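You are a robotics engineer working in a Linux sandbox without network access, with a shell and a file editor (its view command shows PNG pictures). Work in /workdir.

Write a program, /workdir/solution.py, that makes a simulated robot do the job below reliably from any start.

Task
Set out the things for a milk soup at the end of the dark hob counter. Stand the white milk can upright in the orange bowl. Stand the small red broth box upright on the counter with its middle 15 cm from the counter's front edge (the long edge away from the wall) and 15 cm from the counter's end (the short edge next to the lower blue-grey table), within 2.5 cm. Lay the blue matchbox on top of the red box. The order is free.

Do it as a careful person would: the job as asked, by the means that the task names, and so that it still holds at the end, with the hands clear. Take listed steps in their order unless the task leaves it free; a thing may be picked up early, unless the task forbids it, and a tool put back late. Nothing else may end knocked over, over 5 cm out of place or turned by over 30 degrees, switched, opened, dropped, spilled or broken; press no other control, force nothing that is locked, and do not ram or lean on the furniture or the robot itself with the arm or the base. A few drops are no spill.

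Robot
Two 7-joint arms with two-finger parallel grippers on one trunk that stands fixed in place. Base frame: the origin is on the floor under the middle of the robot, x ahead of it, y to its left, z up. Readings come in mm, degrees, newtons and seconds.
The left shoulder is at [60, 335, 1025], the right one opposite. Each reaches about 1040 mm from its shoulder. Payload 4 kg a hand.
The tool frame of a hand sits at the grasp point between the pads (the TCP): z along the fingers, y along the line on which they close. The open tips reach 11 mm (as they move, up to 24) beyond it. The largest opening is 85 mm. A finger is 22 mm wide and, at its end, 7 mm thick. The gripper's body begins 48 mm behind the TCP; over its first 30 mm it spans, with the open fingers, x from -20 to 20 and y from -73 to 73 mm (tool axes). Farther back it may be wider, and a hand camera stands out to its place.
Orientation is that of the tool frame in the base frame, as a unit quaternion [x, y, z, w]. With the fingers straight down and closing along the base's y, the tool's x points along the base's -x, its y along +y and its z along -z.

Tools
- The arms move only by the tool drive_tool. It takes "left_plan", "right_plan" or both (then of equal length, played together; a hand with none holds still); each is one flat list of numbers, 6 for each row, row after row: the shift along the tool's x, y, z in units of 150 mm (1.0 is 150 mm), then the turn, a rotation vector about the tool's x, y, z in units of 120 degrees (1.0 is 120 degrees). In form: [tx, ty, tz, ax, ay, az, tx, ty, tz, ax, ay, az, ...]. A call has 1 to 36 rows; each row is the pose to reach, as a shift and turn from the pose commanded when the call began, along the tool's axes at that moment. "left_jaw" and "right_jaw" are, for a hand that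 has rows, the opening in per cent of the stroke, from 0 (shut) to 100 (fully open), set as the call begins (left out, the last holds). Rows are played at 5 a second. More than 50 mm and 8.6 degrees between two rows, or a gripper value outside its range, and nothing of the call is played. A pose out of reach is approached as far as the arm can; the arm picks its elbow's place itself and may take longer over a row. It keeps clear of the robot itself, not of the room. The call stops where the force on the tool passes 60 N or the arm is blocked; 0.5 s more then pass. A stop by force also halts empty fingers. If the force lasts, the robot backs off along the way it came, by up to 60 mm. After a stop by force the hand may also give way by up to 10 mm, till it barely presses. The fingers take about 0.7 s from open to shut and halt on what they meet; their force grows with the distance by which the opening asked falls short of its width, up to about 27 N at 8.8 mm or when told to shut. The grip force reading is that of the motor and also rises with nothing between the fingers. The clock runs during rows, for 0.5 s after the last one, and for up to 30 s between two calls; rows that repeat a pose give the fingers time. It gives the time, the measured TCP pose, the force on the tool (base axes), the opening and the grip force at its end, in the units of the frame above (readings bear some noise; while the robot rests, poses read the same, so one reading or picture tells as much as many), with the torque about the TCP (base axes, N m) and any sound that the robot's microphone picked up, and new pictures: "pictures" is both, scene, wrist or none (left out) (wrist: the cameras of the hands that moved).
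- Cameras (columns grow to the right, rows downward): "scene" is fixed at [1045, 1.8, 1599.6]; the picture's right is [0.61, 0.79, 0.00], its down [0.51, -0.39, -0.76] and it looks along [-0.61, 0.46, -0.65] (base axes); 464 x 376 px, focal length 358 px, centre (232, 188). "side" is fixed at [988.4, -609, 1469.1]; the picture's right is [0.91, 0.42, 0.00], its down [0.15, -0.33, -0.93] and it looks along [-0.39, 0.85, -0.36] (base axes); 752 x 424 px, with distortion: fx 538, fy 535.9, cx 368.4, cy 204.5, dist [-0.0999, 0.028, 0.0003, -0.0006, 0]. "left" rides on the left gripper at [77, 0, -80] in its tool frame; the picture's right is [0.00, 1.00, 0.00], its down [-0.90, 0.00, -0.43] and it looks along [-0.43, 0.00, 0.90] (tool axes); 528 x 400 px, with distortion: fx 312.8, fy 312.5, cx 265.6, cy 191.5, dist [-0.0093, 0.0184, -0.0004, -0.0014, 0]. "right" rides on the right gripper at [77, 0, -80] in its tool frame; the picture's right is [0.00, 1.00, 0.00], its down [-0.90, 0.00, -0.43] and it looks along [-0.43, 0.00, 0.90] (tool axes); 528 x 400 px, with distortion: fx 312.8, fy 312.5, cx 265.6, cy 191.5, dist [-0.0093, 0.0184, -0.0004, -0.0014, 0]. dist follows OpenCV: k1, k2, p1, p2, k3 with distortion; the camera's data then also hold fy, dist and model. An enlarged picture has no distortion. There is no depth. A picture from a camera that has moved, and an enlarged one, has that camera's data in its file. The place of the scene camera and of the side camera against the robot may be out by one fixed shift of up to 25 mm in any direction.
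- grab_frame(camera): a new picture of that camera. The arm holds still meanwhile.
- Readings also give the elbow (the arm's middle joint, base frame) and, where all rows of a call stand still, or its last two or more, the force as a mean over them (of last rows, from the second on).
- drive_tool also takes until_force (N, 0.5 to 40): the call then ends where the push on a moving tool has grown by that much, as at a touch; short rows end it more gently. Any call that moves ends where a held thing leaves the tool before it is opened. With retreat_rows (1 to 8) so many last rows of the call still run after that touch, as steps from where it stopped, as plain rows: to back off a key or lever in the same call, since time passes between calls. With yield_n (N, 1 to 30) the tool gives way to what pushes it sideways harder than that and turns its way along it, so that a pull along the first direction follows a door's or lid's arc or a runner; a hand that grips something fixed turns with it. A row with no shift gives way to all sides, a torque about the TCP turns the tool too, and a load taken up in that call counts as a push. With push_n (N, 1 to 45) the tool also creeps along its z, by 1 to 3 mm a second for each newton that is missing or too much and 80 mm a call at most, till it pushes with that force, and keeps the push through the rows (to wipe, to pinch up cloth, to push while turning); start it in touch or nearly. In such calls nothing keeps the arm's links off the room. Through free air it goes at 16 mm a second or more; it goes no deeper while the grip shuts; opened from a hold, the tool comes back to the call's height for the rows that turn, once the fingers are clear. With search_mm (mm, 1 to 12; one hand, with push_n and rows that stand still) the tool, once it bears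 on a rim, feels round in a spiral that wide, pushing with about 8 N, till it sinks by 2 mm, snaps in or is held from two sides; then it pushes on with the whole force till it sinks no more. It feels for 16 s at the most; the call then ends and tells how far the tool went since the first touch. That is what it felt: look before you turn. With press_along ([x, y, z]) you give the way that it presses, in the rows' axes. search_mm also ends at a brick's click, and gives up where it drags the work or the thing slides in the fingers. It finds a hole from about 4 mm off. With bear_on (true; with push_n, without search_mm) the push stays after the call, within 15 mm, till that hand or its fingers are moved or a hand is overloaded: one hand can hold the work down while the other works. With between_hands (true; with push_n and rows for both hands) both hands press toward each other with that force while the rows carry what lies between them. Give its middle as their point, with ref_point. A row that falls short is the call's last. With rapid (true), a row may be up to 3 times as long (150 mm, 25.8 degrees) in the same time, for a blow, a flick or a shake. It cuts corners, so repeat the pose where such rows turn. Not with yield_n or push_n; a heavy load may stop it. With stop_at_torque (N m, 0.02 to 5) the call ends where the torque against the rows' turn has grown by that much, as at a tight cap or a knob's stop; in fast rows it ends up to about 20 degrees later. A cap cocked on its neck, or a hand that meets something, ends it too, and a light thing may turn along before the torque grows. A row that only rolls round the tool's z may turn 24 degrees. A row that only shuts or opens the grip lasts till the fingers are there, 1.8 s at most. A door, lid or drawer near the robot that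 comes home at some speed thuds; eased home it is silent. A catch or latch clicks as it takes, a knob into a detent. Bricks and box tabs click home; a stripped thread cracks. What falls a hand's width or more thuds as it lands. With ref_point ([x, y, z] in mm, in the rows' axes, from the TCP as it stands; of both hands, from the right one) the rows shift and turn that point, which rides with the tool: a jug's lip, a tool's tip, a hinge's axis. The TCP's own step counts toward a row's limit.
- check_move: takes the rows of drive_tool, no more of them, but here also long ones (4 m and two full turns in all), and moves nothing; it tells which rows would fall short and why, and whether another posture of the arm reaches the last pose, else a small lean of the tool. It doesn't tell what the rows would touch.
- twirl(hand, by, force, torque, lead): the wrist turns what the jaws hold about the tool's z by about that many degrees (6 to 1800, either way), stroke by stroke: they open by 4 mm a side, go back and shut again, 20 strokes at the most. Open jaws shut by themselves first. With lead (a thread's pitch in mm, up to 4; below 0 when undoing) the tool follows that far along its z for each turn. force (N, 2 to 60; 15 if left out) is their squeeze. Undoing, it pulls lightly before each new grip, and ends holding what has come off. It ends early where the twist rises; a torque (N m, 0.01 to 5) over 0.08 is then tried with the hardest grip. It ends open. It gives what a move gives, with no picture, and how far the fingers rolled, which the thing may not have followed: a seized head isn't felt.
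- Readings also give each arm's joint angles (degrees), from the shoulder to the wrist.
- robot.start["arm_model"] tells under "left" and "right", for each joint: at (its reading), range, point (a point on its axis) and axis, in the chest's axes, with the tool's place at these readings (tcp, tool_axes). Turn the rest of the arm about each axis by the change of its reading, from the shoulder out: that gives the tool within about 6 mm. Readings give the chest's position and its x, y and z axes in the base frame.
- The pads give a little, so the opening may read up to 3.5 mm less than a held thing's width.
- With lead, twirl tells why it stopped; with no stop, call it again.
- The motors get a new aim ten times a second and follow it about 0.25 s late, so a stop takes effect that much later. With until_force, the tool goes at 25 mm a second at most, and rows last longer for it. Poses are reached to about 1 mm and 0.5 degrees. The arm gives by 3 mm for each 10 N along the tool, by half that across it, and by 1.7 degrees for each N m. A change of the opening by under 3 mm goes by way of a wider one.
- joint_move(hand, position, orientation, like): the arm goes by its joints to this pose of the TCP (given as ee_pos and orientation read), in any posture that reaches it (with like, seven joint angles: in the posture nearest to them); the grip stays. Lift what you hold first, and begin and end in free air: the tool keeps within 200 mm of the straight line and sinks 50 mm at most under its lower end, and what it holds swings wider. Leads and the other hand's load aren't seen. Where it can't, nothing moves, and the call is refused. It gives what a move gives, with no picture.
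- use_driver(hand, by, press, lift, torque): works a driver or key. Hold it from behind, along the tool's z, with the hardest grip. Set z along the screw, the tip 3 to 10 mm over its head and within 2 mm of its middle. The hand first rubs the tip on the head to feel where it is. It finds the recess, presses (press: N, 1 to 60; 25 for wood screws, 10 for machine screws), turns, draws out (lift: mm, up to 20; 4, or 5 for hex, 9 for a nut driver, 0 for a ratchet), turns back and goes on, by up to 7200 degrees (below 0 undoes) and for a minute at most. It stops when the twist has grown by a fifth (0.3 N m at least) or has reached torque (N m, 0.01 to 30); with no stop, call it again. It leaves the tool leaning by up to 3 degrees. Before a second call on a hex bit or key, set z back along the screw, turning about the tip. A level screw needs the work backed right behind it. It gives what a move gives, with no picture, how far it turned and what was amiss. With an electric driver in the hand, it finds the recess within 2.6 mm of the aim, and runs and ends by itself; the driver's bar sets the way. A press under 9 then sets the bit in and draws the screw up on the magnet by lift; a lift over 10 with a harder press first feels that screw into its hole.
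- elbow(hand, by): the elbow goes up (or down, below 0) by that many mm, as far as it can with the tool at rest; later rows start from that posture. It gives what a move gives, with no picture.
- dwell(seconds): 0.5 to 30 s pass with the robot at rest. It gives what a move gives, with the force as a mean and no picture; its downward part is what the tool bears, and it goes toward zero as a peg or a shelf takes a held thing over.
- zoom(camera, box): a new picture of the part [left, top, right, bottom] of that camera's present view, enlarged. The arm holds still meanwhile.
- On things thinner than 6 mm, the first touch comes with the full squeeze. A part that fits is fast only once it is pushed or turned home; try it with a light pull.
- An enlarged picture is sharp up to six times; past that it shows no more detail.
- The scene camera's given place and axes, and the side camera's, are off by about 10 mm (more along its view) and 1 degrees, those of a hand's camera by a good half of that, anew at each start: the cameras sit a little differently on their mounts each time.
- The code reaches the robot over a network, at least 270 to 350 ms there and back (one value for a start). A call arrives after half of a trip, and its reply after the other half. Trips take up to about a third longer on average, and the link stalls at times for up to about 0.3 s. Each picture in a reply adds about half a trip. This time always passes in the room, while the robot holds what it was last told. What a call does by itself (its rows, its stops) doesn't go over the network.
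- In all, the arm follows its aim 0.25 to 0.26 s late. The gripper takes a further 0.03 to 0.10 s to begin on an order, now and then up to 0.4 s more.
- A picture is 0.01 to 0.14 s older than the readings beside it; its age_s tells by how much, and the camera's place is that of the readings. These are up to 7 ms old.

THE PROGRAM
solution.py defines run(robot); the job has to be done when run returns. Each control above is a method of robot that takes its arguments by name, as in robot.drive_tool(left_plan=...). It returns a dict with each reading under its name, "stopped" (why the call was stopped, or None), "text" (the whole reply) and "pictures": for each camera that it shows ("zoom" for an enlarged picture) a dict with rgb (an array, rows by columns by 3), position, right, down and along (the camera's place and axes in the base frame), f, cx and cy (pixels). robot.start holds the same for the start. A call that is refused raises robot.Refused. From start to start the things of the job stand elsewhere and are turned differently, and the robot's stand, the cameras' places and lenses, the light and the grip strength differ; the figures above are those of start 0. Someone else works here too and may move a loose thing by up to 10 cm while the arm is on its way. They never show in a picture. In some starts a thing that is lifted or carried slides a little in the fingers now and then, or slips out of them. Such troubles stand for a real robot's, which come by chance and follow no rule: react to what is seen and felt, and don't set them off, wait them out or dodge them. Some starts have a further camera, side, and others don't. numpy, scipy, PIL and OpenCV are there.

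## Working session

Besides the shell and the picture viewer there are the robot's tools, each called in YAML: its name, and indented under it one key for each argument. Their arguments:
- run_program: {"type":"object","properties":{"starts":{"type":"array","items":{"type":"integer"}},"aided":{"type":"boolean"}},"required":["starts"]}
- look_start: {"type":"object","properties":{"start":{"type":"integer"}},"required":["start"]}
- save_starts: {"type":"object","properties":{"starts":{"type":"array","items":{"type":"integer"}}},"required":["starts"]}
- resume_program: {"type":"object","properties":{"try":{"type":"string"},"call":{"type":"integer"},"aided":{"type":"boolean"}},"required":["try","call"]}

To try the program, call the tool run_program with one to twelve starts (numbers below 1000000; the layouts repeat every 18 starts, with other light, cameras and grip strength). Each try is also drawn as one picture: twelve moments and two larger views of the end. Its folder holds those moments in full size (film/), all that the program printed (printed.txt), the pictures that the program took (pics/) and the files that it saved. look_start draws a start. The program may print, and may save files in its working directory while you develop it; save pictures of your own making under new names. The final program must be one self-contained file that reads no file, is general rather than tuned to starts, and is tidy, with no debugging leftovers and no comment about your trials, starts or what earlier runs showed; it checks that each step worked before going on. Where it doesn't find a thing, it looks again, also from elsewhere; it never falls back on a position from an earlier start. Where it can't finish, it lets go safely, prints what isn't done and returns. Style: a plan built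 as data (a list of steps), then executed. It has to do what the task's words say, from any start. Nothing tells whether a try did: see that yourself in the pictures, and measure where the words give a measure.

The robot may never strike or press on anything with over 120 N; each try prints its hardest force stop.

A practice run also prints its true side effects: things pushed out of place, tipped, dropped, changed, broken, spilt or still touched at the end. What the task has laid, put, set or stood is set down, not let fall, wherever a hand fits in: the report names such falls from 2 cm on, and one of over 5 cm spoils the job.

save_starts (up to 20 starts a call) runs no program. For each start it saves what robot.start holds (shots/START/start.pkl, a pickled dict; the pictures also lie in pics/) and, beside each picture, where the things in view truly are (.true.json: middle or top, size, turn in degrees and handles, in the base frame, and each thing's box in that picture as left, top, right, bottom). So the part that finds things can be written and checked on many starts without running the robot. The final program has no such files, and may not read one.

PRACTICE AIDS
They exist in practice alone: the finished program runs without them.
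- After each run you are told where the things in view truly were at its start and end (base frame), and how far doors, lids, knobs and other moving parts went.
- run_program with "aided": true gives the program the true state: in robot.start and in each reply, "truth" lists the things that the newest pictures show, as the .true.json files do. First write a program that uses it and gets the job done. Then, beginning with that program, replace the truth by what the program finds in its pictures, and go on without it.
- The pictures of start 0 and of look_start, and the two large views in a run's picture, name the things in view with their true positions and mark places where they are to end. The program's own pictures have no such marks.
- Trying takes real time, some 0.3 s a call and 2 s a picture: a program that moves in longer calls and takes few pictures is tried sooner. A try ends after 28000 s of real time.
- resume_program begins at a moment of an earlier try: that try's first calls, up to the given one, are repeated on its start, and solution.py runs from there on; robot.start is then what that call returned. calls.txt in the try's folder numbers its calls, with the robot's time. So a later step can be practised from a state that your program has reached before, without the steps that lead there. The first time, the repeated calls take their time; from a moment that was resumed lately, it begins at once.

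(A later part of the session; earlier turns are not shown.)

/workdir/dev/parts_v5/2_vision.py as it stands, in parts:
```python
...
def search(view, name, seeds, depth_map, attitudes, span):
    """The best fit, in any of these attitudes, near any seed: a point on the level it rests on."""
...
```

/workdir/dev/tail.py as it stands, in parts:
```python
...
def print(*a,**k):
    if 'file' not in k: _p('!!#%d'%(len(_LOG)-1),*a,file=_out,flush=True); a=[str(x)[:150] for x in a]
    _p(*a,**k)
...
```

```bash
cd /workdir; sed -n 1170,1590p solution.py
```

```text
class Job:
    """Each step of the plan is a method that returns once its result has been seen to hold."""

    def __init__(self, robot):
        self.arms, self.kitchen = Arms(robot), Kitchen()
        self.planner = Planner(self.arms, self.kitchen)
        self.hands, self.out = list(HANDS), list(HANDS)  # fit for work; not parked
        self.load = None
        self.set_by_hand, self.regrips, self.lifts = set(), Counter(), 0
        self.alarms = {}  # where a thing stood when a check last said that it had moved
        self.bowl_home = None  # where the bowl stood when the can fell, if it did
        self.calibration_views, self.dice = [], np.random.default_rng(0)

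    # ---- getting about

    def travel(self, hand, goal, opening):
        for other in self.out[:]:
            if other != hand or self.arms.winding(hand) > 1:
                self.park(other)
        self.out = [hand]
        self.arms.drive(hand, self.planner.route(hand, goal), 38, opening=opening, settle=3)

    def park(self, hand):
        outward = shift(self.arms.shoulders[hand]) @ turn("z", 35 * SIDE[hand])
        goal = outward @ shift((430, 0, 135)) @ FINGERS_DOWN
        self.arms.drive(hand, self.planner.route(hand, goal), 38)
        if self.arms.winding(hand) > 0.45:
            self.arms.unwind(hand, goal)
        self.out.remove(hand)

    def clear_hands(self):
        for hand in self.out[:]:
            self.park(hand)

    def hand_costs(self):
        """The hands that may be used; the one at work is preferred."""
        return {hand: 0.0 if hand in self.out else 1.5 for hand in self.hands}

    # ---- looking

    def look(self, target, distance, slant, roll, hands=None):
        """A hand camera's view of a point, or None if no hand can get one."""
        options = []
        for hand, extra in (hands or self.hand_costs()).items():
            cost, tool = self.planner.look_pose(hand, target, distance, slant, roll)
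            options.append((cost + extra, hand, tool))
        cost, hand, tool = min(options, key=lambda option: option[0])
        if cost >= OUT_OF_REACH:
            return None
        self.travel(hand, tool, STROKE)
        return self.arms.view(hand)

    def spot_from_afar(self, views, name):
        """Where the fixed cameras seem to show a thing, the likeliest place first."""
        middle = self.kitchen.counter_places([340], [250])[0] if name == "can" else None
        fits = [self.kitchen.find_in(view, name, middle, reach=300) for view in views]
        return [fit for fit in sorted(fits, key=lambda f: -f.score) if fit.match > 0.2]

    def leads(self, name):
        """Places to look for a thing, each with the wide looks to begin with."""
        known = [place(self.kitchen.things[name])] if name in self.kitchen.things else []
        for point in known:
            yield point, []
        self.clear_hands()
        for fit in self.spot_from_afar([self.arms.view(camera) for camera in self.arms.fixed_cameras], name):
            yield place(fit.pose), []
        for point in known:
            yield point, [(380, 0, 60)]
        for point in self.kitchen.counter_places((140, 340, 540), (110, 350)):
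            yield point, [(400, 5, 0)]

    def locate(self, name):
        """Measures a thing's pose from close by, searching for it if it has gone.

        A pose other than the known one counts only once a look from another angle confirms it.
        """
        kitchen, doubt = self.kitchen, 7 if self.arms.mounts else 30
        for point, wide_looks in self.leads(name):
            for way in wide_looks + CLOSE_LOOKS:
                view, wide = self.look(point, *way), way in wide_looks
                fit = kitchen.find_in(view, name, point, reach=200 if wide else 100) if view else NOT_FOUND
                if fit.match < (GOOD_MATCH if wide else FAINT_MATCH):
                    break
                if fit.match < GOOD_MATCH:
                    continue
                confirmed = not wide and not kitchen.is_news(name, fit.pose, doubt)
                point = place(fit.pose)
                kitchen.note(name, fit.pose)
                kitchen.notice_changes(view, besides=name)
                if confirmed:
                    return view
        raise Setback(f"the {KINDS[name].label} was not found")

    def find_things(self):
        """Rough places of the coloured things and of the counter, from the fixed cameras if they show them."""
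        kitchen = self.kitchen
        views = [self.arms.view(camera) for camera in self.arms.fixed_cameras]
        for name in COLOURED:
            for fit in self.spot_from_afar(views, name)[:1]:
                kitchen.things[name] = resting(name, shift(place(fit.pose)), kitchen.level)
        if not kitchen.things:
            views = [self.look(np.array([600, y, kitchen.level]), 420, 10, 0) for y in (-200, 100, 400)]
            views = [view for view in views if view]
            for view in views:
                kitchen.notice_changes(view)
        if not kitchen.things:
            raise Setback("none of the things is in view")
        kitchen.counter, _ = best_corner(views, kitchen.level, kitchen.things)

    def calibrate(self):
        """Sees the things from several sides to learn how the hand cameras sit."""
        kitchen = self.kitchen
        self.calibration_views += [self.locate(name) for name in ("bowl", "broth", "match")]
        for hand in sorted(HANDS, key=lambda hand: hand not in self.out):
            for name, *way in CALIBRATION_LOOKS:
                view = name in kitchen.things and self.look(place(kitchen.things[name]), *way, hands={hand: 0})
                if view:
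                    kitchen.notice_changes(view)
                    self.calibration_views.append(view)
        for _ in range(2):
            self.fit_cameras(kitchen.level, doubt=3.0)

    def fit_cameras(self, level, doubt):
        kitchen = self.kitchen
        seen = [sighting for view in self.calibration_views for sighting in sightings(view, kitchen.things)]
        if len(seen) < 8:
            raise Setback("too few clear views to calibrate the cameras")
        mounts, level, places, misses = adjust(seen, level, doubt)
        agreeing = {sighting[0] for sighting, miss in zip(seen, misses) if miss < 2.5}
        hands = [hand for hand in HANDS if sum(view.camera == hand for view in agreeing) >= 4]
        if not hands:
            raise Setback("the views from the hand cameras do not agree")
        self.hands, kitchen.level, kitchen.counter[2, 3] = hands, level, level
        self.arms.mounts.update(mounts)
        for name, pose in kitchen.things.items():
            offset = np.r_[places.get(name, pose[:2, 3]) - pose[:2, 3], 0]
            kitchen.things[name] = resting(name, shift(offset) @ pose, level)

    def find_corner(self):
        """Looks down at the counter's corner until fresh views show it where the earlier ones did.

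        No look is repeated, since two views from one place would agree on edges at any height.
        """
        kitchen, spot, earlier = self.kitchen, shift((*SPOT, 0)), list(self.calibration_views)
        for repeat in range(3):
            expected, support = best_corner(earlier, kitchen.level, kitchen.things)
            aim = expected if min(support) > GOOD_SUPPORT or repeat else kitchen.counter
            points = carried(aim, np.c_[CORNER_LOOKS + self.dice.uniform(-25, 25, (3, 2)), np.zeros(3)])
            roll = self.dice.uniform(-25, 25) * repeat
            fresh = [view for view in (self.look(point, 380, 0, roll) for point in points) if view]
            earlier += fresh
            if len(fresh) > 1:
                found, support = best_corner(fresh, kitchen.level, kitchen.things)
                if min(support) > GOOD_SUPPORT and apart(expected @ spot, found @ spot)[0] < 10:
                    kitchen.counter, _ = best_corner(earlier, kitchen.level, kitchen.things)
                    return
        raise Setback("the counter's corner was not found")

    def feel_counter(self):
        """Touches a bare place lightly with the shut fingers, to know the counter's height exactly."""
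        kitchen, options = self.kitchen, []
        for point, (hand, extra) in itertools.product(kitchen.counter_places((100, 150, 220), (100, 150, 220)),
                                                      self.hand_costs().items()):
            tool = shift(point + UP * SHUT_TIPS) @ turn("z", bearing(point - self.arms.shoulders[hand])) @ FINGERS_DOWN
            room = kitchen.room(carried(tool, hand_points(0)))
            options.append((extra + self.arms.strain(hand, tool) - min(room, 90) / 10, hand, tool))
        _, hand, tool = min(options, key=lambda option: option[0])
        self.travel(hand, shift(UP * 70) @ tool, 0)
        if not any(self.arms.move(hand, shift(UP * height) @ tool, step, touch=2.5, settle=0)
                   for height, step in ((12, 5), (-12, 1))):
            raise Setback("the fingers did not meet the counter")
        level = self.arms.pose(hand)[2, 3] - SHUT_TIPS
        self.arms.move(hand, shift(UP * 40) @ tool, 12)
        if abs(level - kitchen.level) > 11:
            raise Setback("the fingers met something other than the counter")
        self.fit_cameras(level, doubt=0.1)

    # ---- handling

    def check_load(self):
        load = self.load
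        self.kitchen.things[load.name] = self.arms.pose(load.hand) @ np.linalg.inv(load.tool)
        if abs(self.arms.gap(load.hand) - load.width) > 6:
            raise Setback(f"the {load.label} slipped")

    def watch_load(self):
        """Takes a view of the load, notes if it has slid down in the fingers, and gives that view."""
        self.check_load()
        load = self.load
        view, tool = self.arms.view(load.hand), self.arms.pose(load.hand)
        gripped = tool @ np.linalg.inv(load.grip)
        slide = load.marks.slide(view, gripped, tool)
        load.tool = np.linalg.inv(shift(slide) @ gripped) @ tool if slide[2] < -4 else load.grip
        self.check_load()
        return view

    def check_grip(self):
        """Breaks off a carry after a long slide, unless that has been done too often with this thing."""
        load = self.load
        if apart(load.tool, load.grip)[0] > LONG_SLIDE and self.regrips[load.name] < REGRIPS:
            self.regrips[load.name] += 1
            raise Setback(f"the {load.label} slid in the fingers")

    def check_place(self, name, check, seems_there):
        """Breaks off if a thing seems to have moved, unless the same check has proved wrong about this place."""
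        earlier = self.alarms.get((name, check))
        if not seems_there and (earlier is None or self.kitchen.is_news(name, earlier, 5)):
            self.alarms[name, check] = self.kitchen.things[name]
            raise Setback(f"the {KINDS[name].label} has moved")

    def pick(self, name, move):
        """Grips a thing and lifts it just off its ground; gives the hand camera's view."""
        kitchen, arms, hand = self.kitchen, self.arms, move.hand
        origin, label = kitchen.things[name], KINDS[name].label
        grasp = origin @ move.tool
        self.travel(hand, hover(grasp), opening_for(move.width))
        arms.check_arrival(hand, hover(grasp))
        self.check_place(name, "on the way", kitchen.still_there(arms.view(hand), name))
        if arms.move(hand, grasp, 5, touch=6):
            raise Setback(f"the fingers met something on the way to the {label}")
        self.check_place(name, "between the fingers", kitchen.still_there(arms.view(hand), name))
        arms.set_jaws(hand, 0)
        if abs(arms.gap(hand) - move.width) > 4:
            arms.set_jaws(hand, opening_for(move.width))
            raise Setback(f"the fingers did not get hold of the {label}")
        view, gripped = arms.view(hand), arms.pose(hand) @ np.linalg.inv(move.tool)
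        self.load = Load(name, move, Marks(view, name, gripped, kitchen.cover(view, name, kitchen.level)), origin)
        self.set_by_hand.discard(name)
        self.lifts += 1
        ways = UP * CARRY_HEIGHT + grid(FLAT, 0 if kitchen.rests_on(name, "bowl", 40) else 20, 10)
        room = np.minimum(kitchen.room(body(shift(ways) @ grasp, self.load), name), 4)
        arms.move(hand, shift(ways[np.argmax(room - length(ways) / 10)]) @ arms.pose(hand), 8)
        view = self.watch_load()
        self.check_grip()
        return view

    def bring_over(self, goal):
        """Carries the load to straight above a goal; gives the hand camera's view."""
        hand = self.load.hand
        path = self.planner.route(hand, goal @ self.load.tool, self.load)
        self.arms.drive(hand, path, 20, settle=3)
        self.arms.check_arrival(hand, from_state(path[-1]))
        return self.watch_load()

    def lower(self, goal):
        """Lowers the load until it bears on something, which must be what is to carry it."""
        load, end = self.load, goal @ self.load.tool
        for height, step in ((10, 4.5), ((goal @ load.grip - end)[2, 3] - 9, 1.5)):
            touched = self.arms.move(load.hand, shift(UP * height) @ end, step, touch=3, settle=0)
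            self.check_load()
            if touched:
                break
        else:
            raise Setback(f"nothing took the weight of the {load.label}")
        self.watch_load()
        early = (self.kitchen.things[load.name] - goal)[2, 3]
        if early > 14:
            raise Setback(f"the {load.label} met something {early:.0f} mm too high")

    def slide_bowl_home(self, goal):
        """Undoes a shove that the falling can gave the bowl, by the can that is now in it; gives the new goal."""
        kitchen, hand, tool = self.kitchen, self.load.hand, self.arms.pose(self.load.hand)
        way = self.planner.slide_way(self.load, place(self.bowl_home - kitchen.things["bowl"]) * (1, 1, 0))
        if length(way) > 25:
            self.arms.move(hand, shift(UP * 3) @ tool, 2)
            self.arms.move(hand, shift(UP * 3 + way) @ tool, 4, touch=6)
            slid = shift(place(self.arms.pose(hand) - tool) * (1, 1, 0))
            kitchen.things["bowl"] = slid @ kitchen.things["bowl"]
            goal = self.load.refuge = slid @ goal
            self.lower(goal)
        self.bowl_home = None
        return goal

    def let_go(self, goal):
        load, self.load = self.load, None
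        self.kitchen.things[load.name] = goal
        self.arms.set_jaws(load.hand, opening_for(load.width))
        self.arms.move(load.hand, hover(self.arms.pose(load.hand)), 12, settle=0)

    def load_onto(self, name, move, carrier):
        """Brings a thing over its carrier, after a last look at both from beside it, where a fall is short."""
        kitchen = self.kitchen
        before = self.spot_from_afar([self.arms.view("scene")], carrier)
        view = self.pick(name, move)
        stopover = self.planner.stopover(self.load, move.goal)
        if stopover is not None:
            view = self.bring_over(stopover)
            self.load.refuge = stopover
            self.check_grip()
        after = self.spot_from_afar([self.arms.view("scene")], carrier)
        shifted = any(new.match > 0.45 and apart(old.pose, new.pose)[0] > 30 for old in before for new in after)
        self.check_place(carrier, "from afar", not shifted)
        self.check_place(carrier, "from beside", kitchen.still_there(view, carrier))
        self.check_place(carrier, "from above", kitchen.still_there(self.bring_over(move.goal), carrier))

    def transfer(self, name, move, where=None):
        """Picks a thing up and sets it down at the move's goal."""
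        if not move:
            raise Setback(f"there is no safe way to take the {KINDS[name].label}")
        self.planner.failed += [self.kitchen.things[name] @ move.tool, move.goal @ move.tool]
        if where in KINDS:
            self.load_onto(name, move, where)
        else:
            self.pick(name, move)
            self.bring_over(move.goal)
        self.lower(move.goal)
        self.let_go(self.slide_bowl_home(move.goal) if where == "bowl" and self.bowl_home is not None else move.goal)
        self.set_by_hand.add(name)
        self.planner.failed.clear()

    def move_aside(self, name):
        """A move that brings a thing to a free place, just as it lies."""
        self.locate(name)
        return self.planner.best_move(name, self.kitchen.free_places(name)[-1], self.hand_costs())

    def clear_away_matchbox(self):
        """Takes the matchbox to a free place, after the broth box if that leaves the fingers no room."""
        move, things = self.move_aside("match"), self.kitchen.things
        if not move and apart(things["match"], things["broth"])[0] < 120:
            self.transfer("broth", self.move_aside("broth"))
            move = self.move_aside("match")
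        self.transfer("match", move)

    def advance(self, name, where):
        """Makes the next move that helps a thing to its place."""
        kitchen, planner = self.kitchen, self.planner
        if name == "broth" and (kitchen.rests_on("match", "broth", 45) or kitchen.rests_on("match", "spot", 75)):
            return self.clear_away_matchbox()
        goals = kitchen.goals(name, where)
        if not len(goals):
            raise Setback(f"something else is in the place of the {KINDS[name].label}")
        move = planner.best_move(name, goals, self.hand_costs())
        if move:
            return self.transfer(name, move, where)
        move = planner.move_by_stage(name, goals, self.hand_costs())
        if name == "match" and not move:
            return self.clear_away_matchbox()
        return self.transfer(name, move)

    def put(self, name, where):
        """Brings a thing to its place, by way of free spots if no single grip will do."""
        for _ in range(MOVES):
            if where in PLACES:  # its carrier has to be in place first
                self.put(where, PLACES[where])
            elif where in KINDS:
                self.locate(where)
            self.locate(name)
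            if name in self.set_by_hand and self.kitchen.in_place(name, where):
                return
            self.advance(name, where)
        raise Setback(f"the {KINDS[name].label} does not stay in its place")

    def straight_below(self):
        """The pose in which the load would rest on the counter under the hand."""
        load = self.load
        middle = place(self.arms.pose(load.hand) @ np.linalg.inv(load.tool))
        return resting(load.name, shift(middle) @ attitude(self.kitchen.things[load.name]), self.kitchen.level)

    def still_loaded(self):
        """Whether a hand holds something; if that has fallen, notes where to look for it."""
        if self.load and self.arms.gap(self.load.hand) < 10:
            if self.load.name == "can" and self.bowl_home is None:
                self.bowl_home = self.kitchen.things["bowl"]
            self.kitchen.things[self.load.name], self.load = self.straight_below(), None
        return bool(self.load)

    def recover(self):
        """Sets down what a hand may hold, in its refuge or else where it is, and takes the hand away."""
        if self.still_loaded() and length((self.straight_below() - self.load.refuge)[:2, 3]) > 8:
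            try:
                self.bring_over(self.load.refuge)
            except Setback as trouble:
                print("While taking it back:", trouble)
                self.load.refuge = self.straight_below()
        if self.still_loaded():
            try:
                self.lower(self.load.refuge)
            except Setback as trouble:
                print("While setting it down:", trouble)
            self.let_go(self.load.refuge)
        for hand in self.out:
            tool = self.arms.pose(hand)
            lack = self.kitchen.level + SAFE_HEIGHT - carried(tool, hand_points(self.arms.gap(hand)))[:, 2].min()
            if lack > 0:
                self.arms.drive(hand, self.arms.line(hand, shift(UP * lack) @ tool), 12)
        self.clear_hands()

    def attempt(self, step, *arguments):
        """Does one step, starting it afresh after a setback; tells whether it worked."""
        for number in range(TRIES):
            try:
                if number:
                    self.recover()
                getattr(self, step)(*arguments)
                return True
            except Setback as trouble:
                print(f"Setback in {' '.join((step, *arguments))}: {trouble}")
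        try:
            self.recover()
        except Setback as trouble:
            print("While letting go:", trouble)
        return False


def run(robot):
    job, undone = Job(robot), []
    if not all(job.attempt(*step) for step in PREPARATION):
        undone += TASK
    for _ in range(ROUNDS):  # the round in which nothing has to be lifted is the final check
        lifts = job.lifts
        for step in (step for step in TASK if step not in undone):
            lacks_carrier = any(step[2] == earlier[1] for earlier in undone)
            if lacks_carrier or not job.attempt(*step):
                undone.append(step)
        if job.lifts == lifts:
            break
    undone += [step for step in FINISH if not job.attempt(*step)]
    for step in undone:
        print("Not done:", *step)
    if not undone:
        print("Done: the can stands in the bowl, the broth box on its spot and the matchbox lies on top.")
```

```bash
cd /workdir; python3 - <<'E'
import random,os,re
used={int(m.group(1)) for d in os.listdir('runs') if (m:=re.search(r'start(\d+)',d))}
random.seed(31337)
rs=list(range(18)); random.shuffle(rs)
out=[]
for r in rs:
    while True:
        n=random.randrange(4000,55000)*18+r
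        if n not in used: break
    out.append(n)
print(out[:9]); print(out[9:])
E
```

```text
[397722, 734785, 655969, 881564, 815590, 293015, 88258, 885534, 255446]
[617365, 961757, 282278, 651531, 257994, 447243, 486117, 295061, 461626]
```

run_program:
  starts: [397722,734785,655969,881564,815590,293015,88258,885534,255446]

```text
start 397722: the program ran to its end; ended at 450 s after 150 calls; force stops 0; side effects: none; picture: runs/034_start397722/film.png
truly, at the start (base frame, mm): evaporated milk can middle [851.0, 63.0, 950.0], turned 57.0 degrees; melamine bowl middle [694.0, -94.0, 931.0], turned -8.0 degrees; broth cube box middle [591.0, 153.0, 925.0], turned 180.0 degrees; hob counter end top top [620.0, 30.0, 900.0], turned 180.0 degrees; safety match box middle [403.0, 146.0, 908.0], turned 137.0 degrees
truly, at the end (base frame, mm): evaporated milk can middle [692.0, -92.0, 954.0], turned 42.0 degrees; melamine bowl middle [692.0, -93.0, 931.0], turned -8.0 degrees; broth cube box middle [482.0, -50.0, 925.0], turned 135.0 degrees; hob counter end top top [620.0, 30.0, 900.0], turned 180.0 degrees; safety match box middle [482.0, -49.0, 958.0], turned -44.0 degrees; far hob right knob middle [570.0, 591.0, 917.0], turned to 0.0 degrees (shut 0.0, open 160.0); utensil caddy middle [430.0, -570.0, 790.0], turned 180.0 degrees; mesh food cover middle [740.0, -630.0, 868.0], turned 180.0 degrees
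truly, parts that move: far hob right knob turns from 0 (shut) to 160 (open) degrees: 0 at the start, 0 to 0 on the way, 0 at the end
Done: the can stands in the bowl, the broth box on its spot and the matchbox lies on top.

start 734785: the program ran to its end; ended at 421 s after 145 calls; force stops 0; side effects: none; picture: runs/034_start734785/film.png
truly, at the start (base frame, mm): evaporated milk can middle [895.0, -164.0, 950.0], turned -127.0 degrees; melamine bowl middle [684.0, -87.0, 931.0], turned 69.0 degrees; broth cube box middle [574.0, 52.0, 925.0], turned 180.0 degrees; hob counter end top top [670.0, -20.0, 900.0], turned 180.0 degrees; safety match box middle [489.0, 55.0, 908.0], turned 94.0 degrees
truly, at the end (base frame, mm): evaporated milk can middle [685.0, -87.0, 954.0], turned -152.0 degrees; melamine bowl middle [684.0, -87.0, 931.0], turned 69.0 degrees; broth cube box middle [531.0, -98.0, 925.0], turned -150.0 degrees; hob counter end top top [670.0, -20.0, 900.0], turned 180.0 degrees; safety match box middle [529.0, -96.0, 958.0], turned 30.0 degrees; far hob right knob middle [620.0, 541.0, 917.0], turned to 0.0 degrees (shut 0.0, open 160.0); far hob left knob middle [620.0, 638.0, 917.0], turned to 0.0 degrees (shut 0.0, open 160.0); utensil caddy middle [480.0, -620.0, 790.0], turned 180.0 degrees
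truly, parts that move: far hob right knob turns from 0 (shut) to 160 (open) degrees: 0 at the start, 0 to 0 on the way, 0 at the end; far hob left knob turns from 0 (shut) to 160 (open) degrees: 0 at the start, 0 to 0 on the way, 0 at the end
Done: the can stands in the bowl, the broth box on its spot and the matchbox lies on top.

start 655969: the program ran to its end; ended at 446 s after 151 calls; force stops 0; side effects: none; picture: runs/034_start655969/film.png
truly, at the start (base frame, mm): evaporated milk can middle [802.0, -195.0, 950.0], turned -95.0 degrees; melamine bowl middle [623.0, -90.0, 931.0], turned 87.0 degrees; broth cube box middle [589.0, 61.0, 925.0], turned 180.0 degrees; hob counter end top top [620.0, -20.0, 900.0], turned 180.0 degrees; safety match box middle [498.0, 47.0, 908.0], turned 72.0 degrees; far hob right knob middle [570.0, 541.0, 917.0], turned to 0.0 degrees (shut 0.0, open 160.0)
truly, at the end (base frame, mm): evaporated milk can middle [624.0, -91.0, 954.0], turned -66.0 degrees; melamine bowl middle [623.0, -90.0, 931.0], turned 87.0 degrees; broth cube box middle [486.0, -100.0, 925.0], turned 180.0 degrees; safety match box middle [486.0, -101.0, 958.0], turned -180.0 degrees; far hob right knob middle [570.0, 541.0, 917.0], turned to 0.0 degrees (shut 0.0, open 160.0); far hob left knob middle [570.0, 638.0, 917.0], turned to 0.0 degrees (shut 0.0, open 160.0); utensil caddy middle [430.0, -620.0, 790.0], turned 180.0 degrees
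truly, parts that move: far hob right knob turns from 0 (shut) to 160 (open) degrees: 0 at the start, 0 to 0 on the way, 0 at the end; far hob left knob turns from 0 (shut) to 160 (open) degrees: 0 at the start, 0 to 0 on the way, 0 at the end
Setback in put broth spot: the red broth box has moved
Done: the can stands in the bowl, the broth box on its spot and the matchbox lies on top.

start 881564: the program ran to its end; ended at 474 s after 159 calls; force stops 0; side effects: none; picture: runs/034_start881564/film.png
truly, at the start (base frame, mm): evaporated milk can middle [865.0, -31.0, 950.0], turned -102.0 degrees; melamine bowl middle [625.0, -54.0, 931.0], turned -113.0 degrees; broth cube box middle [598.0, 174.0, 925.0], turned 180.0 degrees; hob counter end top top [620.0, 30.0, 900.0], turned 180.0 degrees; safety match box middle [444.0, 146.0, 908.0], turned -143.0 degrees
truly, at the end (base frame, mm): evaporated milk can middle [623.0, -54.0, 954.0], turned -136.0 degrees; melamine bowl middle [624.0, -54.0, 931.0], turned -113.0 degrees; broth cube box middle [481.0, -53.0, 925.0], turned 134.0 degrees; hob counter end top top [620.0, 30.0, 900.0], turned 180.0 degrees; safety match box middle [480.0, -55.0, 958.0], turned 134.0 degrees; far hob right knob middle [570.0, 591.0, 917.0], turned to 0.0 degrees (shut 0.0, open 160.0); far hob left knob middle [570.0, 688.0, 917.0], turned to 0.0 degrees (shut 0.0, open 160.0); utensil caddy middle [430.0, -570.0, 790.0], turned 180.0 degrees; mesh food cover middle [740.0, -630.0, 868.0], turned 180.0 degrees
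truly, parts that move: far hob right knob turns from 0 (shut) to 160 (open) degrees: 0 at the start, 0 to 0 on the way, 0 at the end; far hob left knob turns from 0 (shut) to 160 (open) degrees: 0 at the start, 0 to 0 on the way, 0 at the end
Setback in put can bowl: the white milk can has moved
Done: the can stands in the bowl, the broth box on its spot and the matchbox lies on top.

start 815590: the program ran to its end; ended at 475 s after 158 calls; force stops 0; side effects: none; picture: runs/034_start815590/film.png
truly, at the start (base frame, mm): evaporated milk can middle [947.0, -110.0, 950.0], turned -100.0 degrees; melamine bowl middle [738.0, -88.0, 931.0], turned -6.0 degrees; broth cube box middle [749.0, 141.0, 925.0], turned 180.0 degrees; hob counter end top top [670.0, 30.0, 900.0], turned 180.0 degrees; safety match box middle [559.0, 159.0, 908.0], turned 142.0 degrees
truly, at the end (base frame, mm): evaporated milk can middle [739.0, -88.0, 954.0], turned -130.0 degrees; melamine bowl middle [738.0, -88.0, 931.0], turned -6.0 degrees; broth cube box middle [531.0, -49.0, 925.0], turned 165.0 degrees; hob counter end top top [670.0, 30.0, 900.0], turned 180.0 degrees; safety match box middle [531.0, -49.0, 958.0], turned 165.0 degrees; far hob right knob middle [620.0, 591.0, 917.0], turned to 0.0 degrees (shut 0.0, open 160.0); far hob left knob middle [620.0, 688.0, 917.0], turned to 0.0 degrees (shut 0.0, open 160.0); utensil caddy middle [480.0, -570.0, 790.0], turned 180.0 degrees
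truly, parts that move: far hob right knob turns from 0 (shut) to 160 (open) degrees: 0 at the start, 0 to 0 on the way, 0 at the end; far hob left knob turns from 0 (shut) to 160 (open) degrees: 0 at the start, 0 to 0 on the way, 0 at the end
Setback in put broth spot: the red broth box has moved
Done: the can stands in the bowl, the broth box on its spot and the matchbox lies on top.

start 293015: the program ran to its end; ended at 426 s after 144 calls; force stops 0; side effects: none; picture: runs/034_start293015/film.png
truly, at the start (base frame, mm): evaporated milk can middle [861.0, -127.0, 950.0], turned -3.0 degrees; melamine bowl middle [652.0, -178.0, 931.0], turned -66.0 degrees; broth cube box middle [548.0, 28.0, 925.0], turned 180.0 degrees; hob counter end top top [620.0, -70.0, 900.0], turned 180.0 degrees; safety match box middle [397.0, 8.0, 908.0], turned 159.0 degrees
truly, at the end (base frame, mm): evaporated milk can middle [653.0, -179.0, 954.0], turned -21.0 degrees; melamine bowl middle [652.0, -178.0, 931.0], turned -66.0 degrees; broth cube box middle [482.0, -149.0, 925.0], turned -150.0 degrees; hob counter end top top [620.0, -70.0, 900.0], turned 180.0 degrees; safety match box middle [482.0, -150.0, 958.0], turned -151.0 degrees; utensil caddy middle [430.0, -670.0, 790.0], turned 180.0 degrees
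Done: the can stands in the bowl, the broth box on its spot and the matchbox lies on top.

start 88258: the program ran to its end; ended at 432 s after 147 calls; force stops 0; side effects: none; picture: runs/034_start88258/film.png
truly, at the start (base frame, mm): evaporated milk can middle [860.0, 89.0, 950.0], turned 43.0 degrees; melamine bowl middle [673.0, 23.0, 931.0], turned -44.0 degrees; broth cube box middle [541.0, 214.0, 925.0], turned 180.0 degrees; hob counter end top top [620.0, 30.0, 900.0], turned 180.0 degrees; safety match box middle [430.0, 235.0, 908.0], turned 180.0 degrees; far hob right knob middle [570.0, 591.0, 917.0], turned to 0.0 degrees (shut 0.0, open 160.0)
truly, at the end (base frame, mm): evaporated milk can middle [672.0, 22.0, 954.0], turned 72.0 degrees; melamine bowl middle [673.0, 23.0, 931.0], turned -45.0 degrees; broth cube box middle [482.0, -50.0, 925.0], turned 135.0 degrees; hob counter end top top [620.0, 30.0, 900.0], turned 180.0 degrees; safety match box middle [484.0, -51.0, 958.0], turned 134.0 degrees; far hob right knob middle [570.0, 591.0, 917.0], turned to 0.0 degrees (shut 0.0, open 160.0); far hob left knob middle [570.0, 688.0, 917.0], turned to 0.0 degrees (shut 0.0, open 160.0); utensil caddy middle [430.0, -570.0, 790.0], turned 180.0 degrees
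truly, parts that move: far hob right knob turns from 0 (shut) to 160 (open) degrees: 0 at the start, 0 to 0 on the way, 0 at the end; far hob left knob turns from 0 (shut) to 160 (open) degrees: 0 at the start, 0 to 0 on the way, 0 at the end
Done: the can stands in the bowl, the broth box on its spot and the matchbox lies on top.

start 885534: the program ran to its end; ended at 473 s after 168 calls; force stops 0; side effects: none; picture: runs/034_start885534/film.png
truly, at the start (base frame, mm): evaporated milk can middle [911.0, -61.0, 950.0], turned 8.0 degrees; melamine bowl middle [757.0, -63.0, 931.0], turned 11.0 degrees; broth cube box middle [637.0, 128.0, 925.0], turned 180.0 degrees; hob counter end top top [670.0, -20.0, 900.0], turned 180.0 degrees; safety match box middle [520.0, 113.0, 908.0], turned -78.0 degrees
truly, at the end (base frame, mm): evaporated milk can middle [758.0, -62.0, 954.0], turned 23.0 degrees; melamine bowl middle [757.0, -63.0, 931.0], turned 11.0 degrees; broth cube box middle [535.0, -97.0, 925.0], turned -180.0 degrees; hob counter end top top [670.0, -20.0, 900.0], turned 180.0 degrees; safety match box middle [533.0, -96.0, 958.0], turned 180.0 degrees; far hob right knob middle [620.0, 541.0, 917.0], turned to 0.0 degrees (shut 0.0, open 160.0); far hob left knob middle [620.0, 638.0, 917.0], turned to 0.0 degrees (shut 0.0, open 160.0); utensil caddy middle [480.0, -620.0, 790.0], turned 180.0 degrees
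truly, parts that move: far hob right knob turns from 0 (shut) to 160 (open) degrees: 0 at the start, 0 to 0 on the way, 0 at the end; far hob left knob turns from 0 (shut) to 160 (open) degrees: 0 at the start, 0 to 0 on the way, 0 at the end
Setback in put match broth: the red broth box has moved
Done: the can stands in the bowl, the broth box on its spot and the matchbox lies on top.

start 255446: the program ran to its end; ended at 418 s after 144 calls; force stops 0; side effects: none; picture: runs/034_start255446/film.png
truly, at the start (base frame, mm): evaporated milk can middle [784.0, -198.0, 950.0], turned -153.0 degrees; melamine bowl middle [681.0, -50.0, 931.0], turned 180.0 degrees; broth cube box middle [677.0, 74.0, 925.0], turned 180.0 degrees; hob counter end top top [670.0, -20.0, 900.0], turned 180.0 degrees; safety match box middle [458.0, 93.0, 908.0], turned -170.0 degrees
truly, at the end (base frame, mm): evaporated milk can middle [683.0, -49.0, 954.0], turned -123.0 degrees; melamine bowl middle [682.0, -50.0, 931.0], turned 180.0 degrees; broth cube box middle [531.0, -101.0, 925.0], turned 165.0 degrees; hob counter end top top [670.0, -20.0, 900.0], turned 180.0 degrees; safety match box middle [532.0, -103.0, 958.0], turned 163.0 degrees; far hob right knob middle [620.0, 541.0, 917.0], turned to 0.0 degrees (shut 0.0, open 160.0); far hob left knob middle [620.0, 638.0, 917.0], turned to 0.0 degrees (shut 0.0, open 160.0); utensil caddy middle [480.0, -620.0, 790.0], turned 180.0 degrees
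truly, parts that move: far hob right knob turns from 0 (shut) to 160 (open) degrees: 0 at the start, 0 to 0 on the way, 0 at the end; far hob left knob turns from 0 (shut) to 160 (open) degrees: 0 at the start, 0 to 0 on the way, 0 at the end
Done: the can stands in the bowl, the broth box on its spot and the matchbox lies on top.
```

run_program:
  starts: [617365,961757,282278,651531,257994,447243,486117,295061,461626]

```text
start 617365: the program ran to its end; ended at 403 s after 144 calls; force stops 0; side effects: none; picture: runs/035_start617365/film.png
truly, at the start (base frame, mm): evaporated milk can middle [723.0, -200.0, 950.0], turned 150.0 degrees; melamine bowl middle [855.0, -43.0, 931.0], turned 102.0 degrees; broth cube box middle [744.0, 89.0, 925.0], turned -180.0 degrees; hob counter end top top [620.0, -20.0, 900.0], turned -180.0 degrees; safety match box middle [626.0, 109.0, 908.0], turned -71.0 degrees; utensil caddy middle [430.0, -620.0, 790.0], turned -180.0 degrees
truly, at the end (base frame, mm): evaporated milk can middle [854.0, -44.0, 954.0], turned 163.0 degrees; melamine bowl middle [855.0, -43.0, 931.0], turned 102.0 degrees; broth cube box middle [482.0, -99.0, 925.0], turned 135.0 degrees; hob counter end top top [620.0, -20.0, 900.0], turned -180.0 degrees; safety match box middle [482.0, -101.0, 958.0], turned -46.0 degrees; utensil caddy middle [430.0, -620.0, 790.0], turned -180.0 degrees
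Done: the can stands in the bowl, the broth box on its spot and the matchbox lies on top.

start 961757: the program ran to its end; ended at 466 s after 158 calls; force stops 0; side effects: none; picture: runs/035_start961757/film.png
truly, at the start (base frame, mm): evaporated milk can middle [819.0, -119.0, 950.0], turned -15.0 degrees; melamine bowl middle [608.0, -45.0, 931.0], turned -81.0 degrees; broth cube box middle [560.0, 72.0, 925.0], turned -180.0 degrees; hob counter end top top [620.0, -70.0, 900.0], turned -180.0 degrees; safety match box middle [392.0, 45.0, 908.0], turned -17.0 degrees
truly, at the end (base frame, mm): evaporated milk can middle [609.0, -44.0, 954.0], turned -15.0 degrees; melamine bowl middle [608.0, -45.0, 931.0], turned -81.0 degrees; broth cube box middle [482.0, -148.0, 925.0], turned -105.0 degrees; hob counter end top top [620.0, -70.0, 900.0], turned -180.0 degrees; safety match box middle [482.0, -147.0, 958.0], turned 75.0 degrees; far hob left knob middle [570.0, 588.0, 917.0], turned to 0.0 degrees (shut 0.0, open 160.0); far hob right knob middle [570.0, 492.0, 917.0], turned to 0.0 degrees (shut 0.0, open 160.0); utensil caddy middle [430.0, -670.0, 790.0], turned -180.0 degrees
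truly, parts that move: far hob right knob turns from 0 (shut) to 160 (open) degrees: 0 at the start, 0 to 0 on the way, 0 at the end; far hob left knob turns from 0 (shut) to 160 (open) degrees: 0 at the start, 0 to 0 on the way, 0 at the end
Setback in put can bowl: the white milk can has moved
Done: the can stands in the bowl, the broth box on its spot and the matchbox lies on top.

start 282278: the program ran to its end; ended at 444 s after 152 calls; force stops 0; side effects: none; picture: runs/035_start282278/film.png
truly, at the start (base frame, mm): evaporated milk can middle [913.0, -34.0, 950.0], turned -41.0 degrees; melamine bowl middle [713.0, -65.0, 931.0], turned -2.0 degrees; broth cube box middle [616.0, 123.0, 925.0], turned 180.0 degrees; hob counter end top top [670.0, 30.0, 900.0], turned 180.0 degrees; safety match box middle [518.0, 103.0, 908.0], turned 120.0 degrees
truly, at the end (base frame, mm): evaporated milk can middle [713.0, -62.0, 954.0], turned 0.0 degrees; melamine bowl middle [713.0, -62.0, 931.0], turned -2.0 degrees; broth cube box middle [532.0, -49.0, 925.0], turned 135.0 degrees; hob counter end top top [670.0, 30.0, 900.0], turned 180.0 degrees; safety match box middle [530.0, -48.0, 958.0], turned 135.0 degrees; far hob right knob middle [620.0, 591.0, 917.0], turned to 0.0 degrees (shut 0.0, open 160.0); far hob left knob middle [620.0, 688.0, 917.0], turned to 0.0 degrees (shut 0.0, open 160.0); utensil caddy middle [480.0, -570.0, 790.0], turned 180.0 degrees
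truly, parts that move: far hob right knob turns from 0 (shut) to 160 (open) degrees: 0 at the start, 0 to 0 on the way, 0 at the end; far hob left knob turns from 0 (shut) to 160 (open) degrees: 0 at the start, 0 to 0 on the way, 0 at the end
Setback in put broth spot: the red broth box has moved
Done: the can stands in the bowl, the broth box on its spot and the matchbox lies on top.

start 651531: the program ran to its end; ended at 508 s after 167 calls; force stops 0; side effects: none; picture: runs/035_start651531/film.png
truly, at the start (base frame, mm): evaporated milk can middle [928.0, -210.0, 950.0], turned -100.0 degrees; melamine bowl middle [705.0, -219.0, 931.0], turned 43.0 degrees; broth cube box middle [684.0, 31.0, 925.0], turned 180.0 degrees; hob counter end top top [620.0, -70.0, 900.0], turned 180.0 degrees; safety match box middle [516.0, 60.0, 908.0], turned 126.0 degrees
truly, at the end (base frame, mm): evaporated milk can middle [703.0, -219.0, 954.0], turned -112.0 degrees; melamine bowl middle [703.0, -219.0, 931.0], turned 43.0 degrees; broth cube box middle [481.0, -149.0, 925.0], turned -105.0 degrees; hob counter end top top [620.0, -70.0, 900.0], turned 180.0 degrees; safety match box middle [480.0, -148.0, 958.0], turned 75.0 degrees; far hob left knob middle [570.0, 588.0, 917.0], turned to 0.0 degrees (shut 0.0, open 160.0); far hob right knob middle [570.0, 491.0, 917.0], turned to 0.0 degrees (shut 0.0, open 160.0); utensil caddy middle [430.0, -670.0, 790.0], turned 180.0 degrees
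truly, parts that move: far hob right knob turns from 0 (shut) to 160 (open) degrees: 0 at the start, 0 to 0 on the way, 0 at the end; far hob left knob turns from 0 (shut) to 160 (open) degrees: 0 at the start, 0 to 0 on the way, 0 at the end
Setback in put can bowl: the white milk can has moved
Done: the can stands in the bowl, the broth box on its spot and the matchbox lies on top.

start 257994: the program ran to its end; ended at 459 s after 155 calls; force stops 0; side effects: none; picture: runs/035_start257994/film.png
truly, at the start (base frame, mm): evaporated milk can middle [864.0, 567.0, 950.0], turned -55.0 degrees; melamine bowl middle [710.0, 434.0, 931.0], turned -79.0 degrees; broth cube box middle [539.0, 569.0, 925.0], turned -135.0 degrees; hob counter end top top [523.0, 424.0, 900.0], turned -135.0 degrees; safety match box middle [462.0, 525.0, 908.0], turned -85.0 degrees; far hob right knob middle [91.0, 786.0, 917.0], turned to 0.0 degrees (shut 0.0, open 160.0); agar powder box middle [645.0, 716.0, 950.0], turned -135.0 degrees
truly, at the end (base frame, mm): evaporated milk can middle [710.0, 436.0, 954.0], turned -100.0 degrees; melamine bowl middle [710.0, 435.0, 931.0], turned -79.0 degrees; broth cube box middle [483.0, 268.0, 925.0], turned -165.0 degrees; hob counter end top top [523.0, 424.0, 900.0], turned -135.0 degrees; safety match box middle [482.0, 269.0, 958.0], turned -165.0 degrees; agar powder box middle [645.0, 716.0, 950.0], turned -135.0 degrees; wok turner middle [681.0, 747.0, 1492.0], turned -45.0 degrees
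truly, parts that move: far hob right knob turns from 0 (shut) to 160 (open) degrees: 0 at the start, 0 to 0 on the way, 0 at the end; far hob left knob turns from 0 (shut) to 160 (open) degrees: 0 at the start, 0 to 0 on the way, 0 at the end
Setback in put broth spot: the fingers met something on the way to the red broth box
Done: the can stands in the bowl, the broth box on its spot and the matchbox lies on top.

start 447243: the program ran to its end; ended at 514 s after 178 calls; force stops 0; side effects: none; picture: runs/035_start447243/film.png
truly, at the start (base frame, mm): evaporated milk can middle [848.0, -253.0, 950.0], turned 119.0 degrees; melamine bowl middle [624.0, -77.0, 931.0], turned -106.0 degrees; broth cube box middle [687.0, 62.0, 925.0], turned 180.0 degrees; hob counter end top top [620.0, -70.0, 900.0], turned 180.0 degrees; safety match box middle [513.0, 57.0, 908.0], turned 28.0 degrees
truly, at the end (base frame, mm): evaporated milk can middle [623.0, -76.0, 954.0], turned 140.0 degrees; melamine bowl middle [623.0, -77.0, 931.0], turned -106.0 degrees; broth cube box middle [481.0, -146.0, 925.0], turned 150.0 degrees; hob counter end top top [620.0, -70.0, 900.0], turned 180.0 degrees; safety match box middle [482.0, -148.0, 958.0], turned -31.0 degrees; utensil caddy middle [430.0, -670.0, 790.0], turned 180.0 degrees
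truly, parts that move: far hob right knob turns from 0 (shut) to 160 (open) degrees: 0 at the start, 0 to 0 on the way, 0 at the end
Setback in put can bowl: the white milk can slid in the fingers
Done: the can stands in the bowl, the broth box on its spot and the matchbox lies on top.

start 486117: the program ran to its end; ended at 423 s after 146 calls; force stops 0; side effects: none; picture: runs/035_start486117/film.png
truly, at the start (base frame, mm): evaporated milk can middle [887.0, 18.0, 950.0], turned -28.0 degrees; melamine bowl middle [725.0, -148.0, 931.0], turned -15.0 degrees; broth cube box middle [572.0, 149.0, 925.0], turned 180.0 degrees; hob counter end top top [670.0, -20.0, 900.0], turned 180.0 degrees; safety match box middle [455.0, 145.0, 908.0], turned 64.0 degrees
truly, at the end (base frame, mm): evaporated milk can middle [724.0, -148.0, 954.0], turned -88.0 degrees; melamine bowl middle [725.0, -148.0, 931.0], turned -15.0 degrees; broth cube box middle [534.0, -97.0, 925.0], turned -180.0 degrees; hob counter end top top [670.0, -20.0, 900.0], turned 180.0 degrees; safety match box middle [534.0, -96.0, 958.0], turned 0.0 degrees; utensil caddy middle [480.0, -620.0, 790.0], turned 180.0 degrees
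truly, parts that move: far hob right knob turns from 0 (shut) to 160 (open) degrees: 0 at the start, 0 to 0 on the way, 0 at the end; far hob left knob turns from 0 (shut) to 160 (open) degrees: 0 at the start, 0 to 0 on the way, 0 at the end
Done: the can stands in the bowl, the broth box on its spot and the matchbox lies on top.

start 295061: the program ran to its end; ended at 408 s after 142 calls; force stops 0; side effects: none; picture: runs/035_start295061/film.png
truly, at the start (base frame, mm): evaporated milk can middle [916.0, -47.0, 950.0], turned 112.0 degrees; melamine bowl middle [547.0, 46.0, 931.0], turned 102.0 degrees; broth cube box middle [678.0, 165.0, 925.0], turned -180.0 degrees; hob counter end top top [670.0, -20.0, 900.0], turned -180.0 degrees; safety match box middle [480.0, 165.0, 908.0], turned -180.0 degrees
truly, at the end (base frame, mm): evaporated milk can middle [546.0, 45.0, 954.0], turned 173.0 degrees; melamine bowl middle [547.0, 45.0, 931.0], turned 102.0 degrees; broth cube box middle [534.0, -98.0, 925.0], turned 135.0 degrees; hob counter end top top [670.0, -20.0, 900.0], turned -180.0 degrees; safety match box middle [534.0, -97.0, 958.0], turned 136.0 degrees; far hob right knob middle [620.0, 542.0, 917.0], turned to 0.0 degrees (shut 0.0, open 160.0); far hob left knob middle [620.0, 638.0, 917.0], turned to 0.0 degrees (shut 0.0, open 160.0); utensil caddy middle [480.0, -620.0, 790.0], turned -180.0 degrees
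truly, parts that move: far hob right knob turns from 0 (shut) to 160 (open) degrees: 0 at the start, 0 to 0 on the way, 0 at the end; far hob left knob turns from 0 (shut) to 160 (open) degrees: 0 at the start, 0 to 0 on the way, 0 at the end
Done: the can stands in the bowl, the broth box on its spot and the matchbox lies on top.

start 461626: the program ran to its end; ended at 410 s after 143 calls; force stops 0; side effects: none; picture: runs/035_start461626/film.png
truly, at the start (base frame, mm): evaporated milk can middle [774.0, -112.0, 950.0], turned -38.0 degrees; melamine bowl middle [623.0, 0.0, 931.0], turned -180.0 degrees; broth cube box middle [554.0, 129.0, 925.0], turned -180.0 degrees; hob counter end top top [620.0, 30.0, 900.0], turned -180.0 degrees; safety match box middle [469.0, 152.0, 908.0], turned 143.0 degrees; agar powder box middle [753.0, 150.0, 950.0], turned -180.0 degrees; utensil caddy middle [430.0, -570.0, 790.0], turned -180.0 degrees
truly, at the end (base frame, mm): evaporated milk can middle [623.0, 1.0, 954.0], turned -52.0 degrees; melamine bowl middle [623.0, 1.0, 931.0], turned 180.0 degrees; broth cube box middle [481.0, -49.0, 925.0], turned -150.0 degrees; hob counter end top top [620.0, 30.0, 900.0], turned -180.0 degrees; safety match box middle [482.0, -46.0, 958.0], turned -150.0 degrees; far hob right knob middle [570.0, 592.0, 917.0], turned to 0.0 degrees (shut 0.0, open 160.0); far hob left knob middle [570.0, 688.0, 917.0], turned to 0.0 degrees (shut 0.0, open 160.0); utensil caddy middle [430.0, -570.0, 790.0], turned -180.0 degrees; mesh food cover middle [740.0, -630.0, 868.0], turned -180.0 degrees
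truly, parts that move: far hob right knob turns from 0 (shut) to 160 (open) degrees: 0 at the start, 0 to 0 on the way, 0 at the end; far hob left knob turns from 0 (shut) to 160 (open) degrees: 0 at the start, 0 to 0 on the way, 0 at the end
Done: the can stands in the bowl, the broth box on its spot and the matchbox lies on top.
```

View /workdir/runs/035_start257994/film.png

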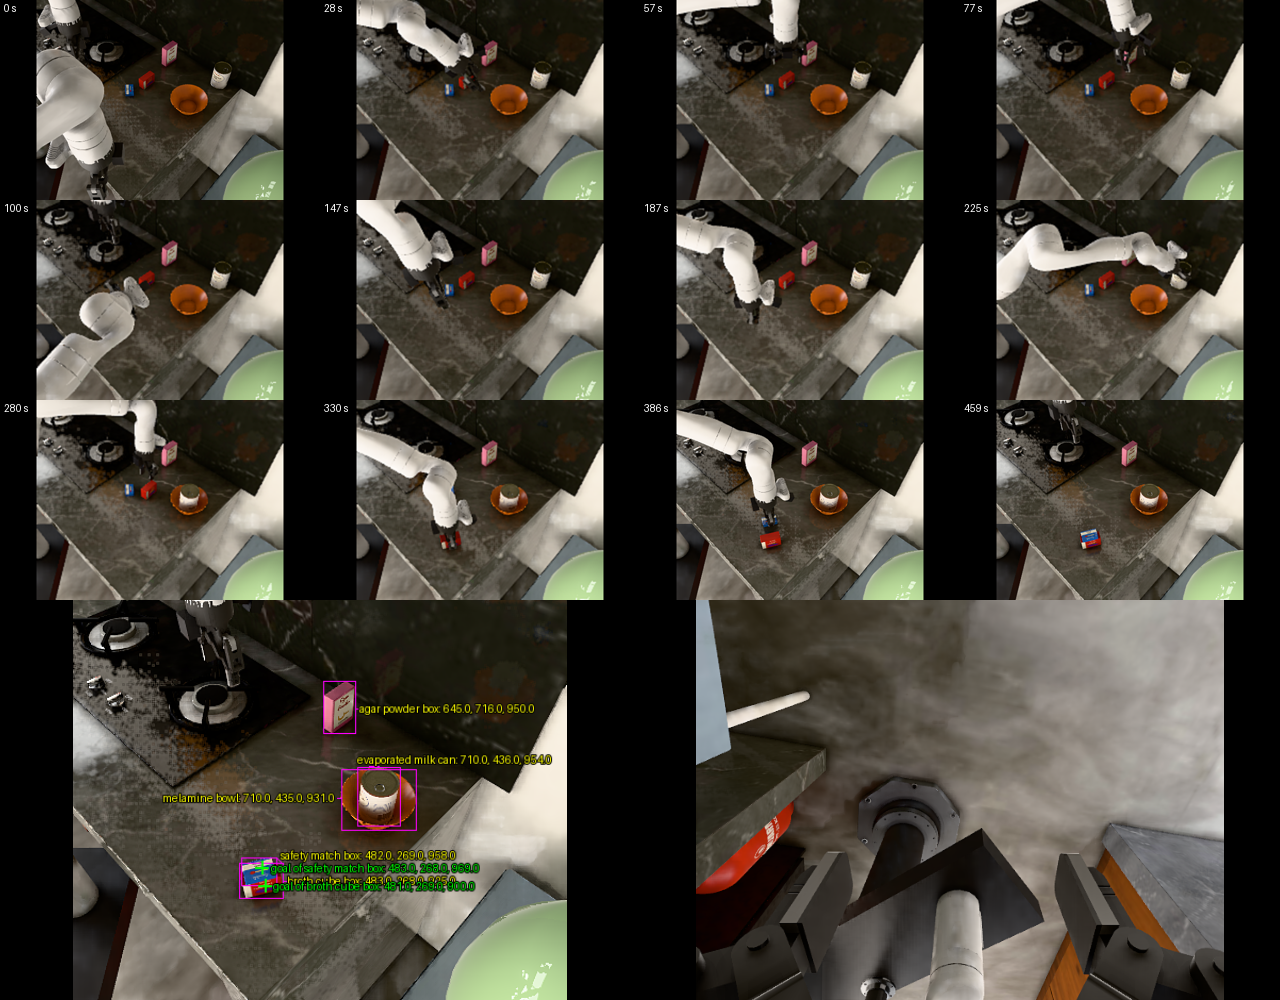

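```bash
cd /workdir; md5sum solution.py runs/035_start257994/solution.py runs/032_start315459/solution.py; grep -n -E "open\(|pickle|truth|imwrite|\.save\(" solution.py; cat runs/03[2-5]_*/printed.txt | sed -E 's/[0-9]+/N/g' | sort | uniq -c | sort -rn; echo; for k in "slid in" "slipped" "met something" "fell short" "has moved"; do echo "$k: $(grep -l "$k" runs/03[2-5]_*/printed.txt | wc -l) tries"; done
```

```text
ea54b279f7ee0271fc064732d8a1a2a0  solution.py
ea54b279f7ee0271fc064732d8a1a2a0  runs/035_start257994/solution.py
ea54b279f7ee0271fc064732d8a1a2a0  runs/032_start315459/solution.py
     36 Done: the can stands in the bowl, the broth box on its spot and the matchbox lies on top.
     11 Setback in put can bowl: the white milk can has moved
      4 Setback in put can bowl: the white milk can slid in the fingers
      4 Setback in put broth spot: the red broth box has moved
      2 Setback in put match broth: the red broth box has moved
      2 Setback in put broth spot: the fingers met something on the way to the red broth box
      1 While taking it back: the white milk can slipped
      1 While setting it down: the white milk can slipped
      1 The left arm keeps its posture: it found no way there; nothing moved
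      1 Setback in put match broth: the blue matchbox has moved
      1 Setback in put can bowl: the right hand fell short by N mm and N degrees
      1 Setback in put can bowl: the left hand was stopped: stopped in row N (left hand): the held thing left the tool; the commanded pose is now the measured one
      1 Setback in put can bowl: the left hand fell short by N mm and N degrees
      1 Setback in put broth spot: the red broth box slid in the fingers

slid in: 5 tries
slipped: 1 tries
met something: 2 tries
fell short: 2 tries
has moved: 17 tries
```

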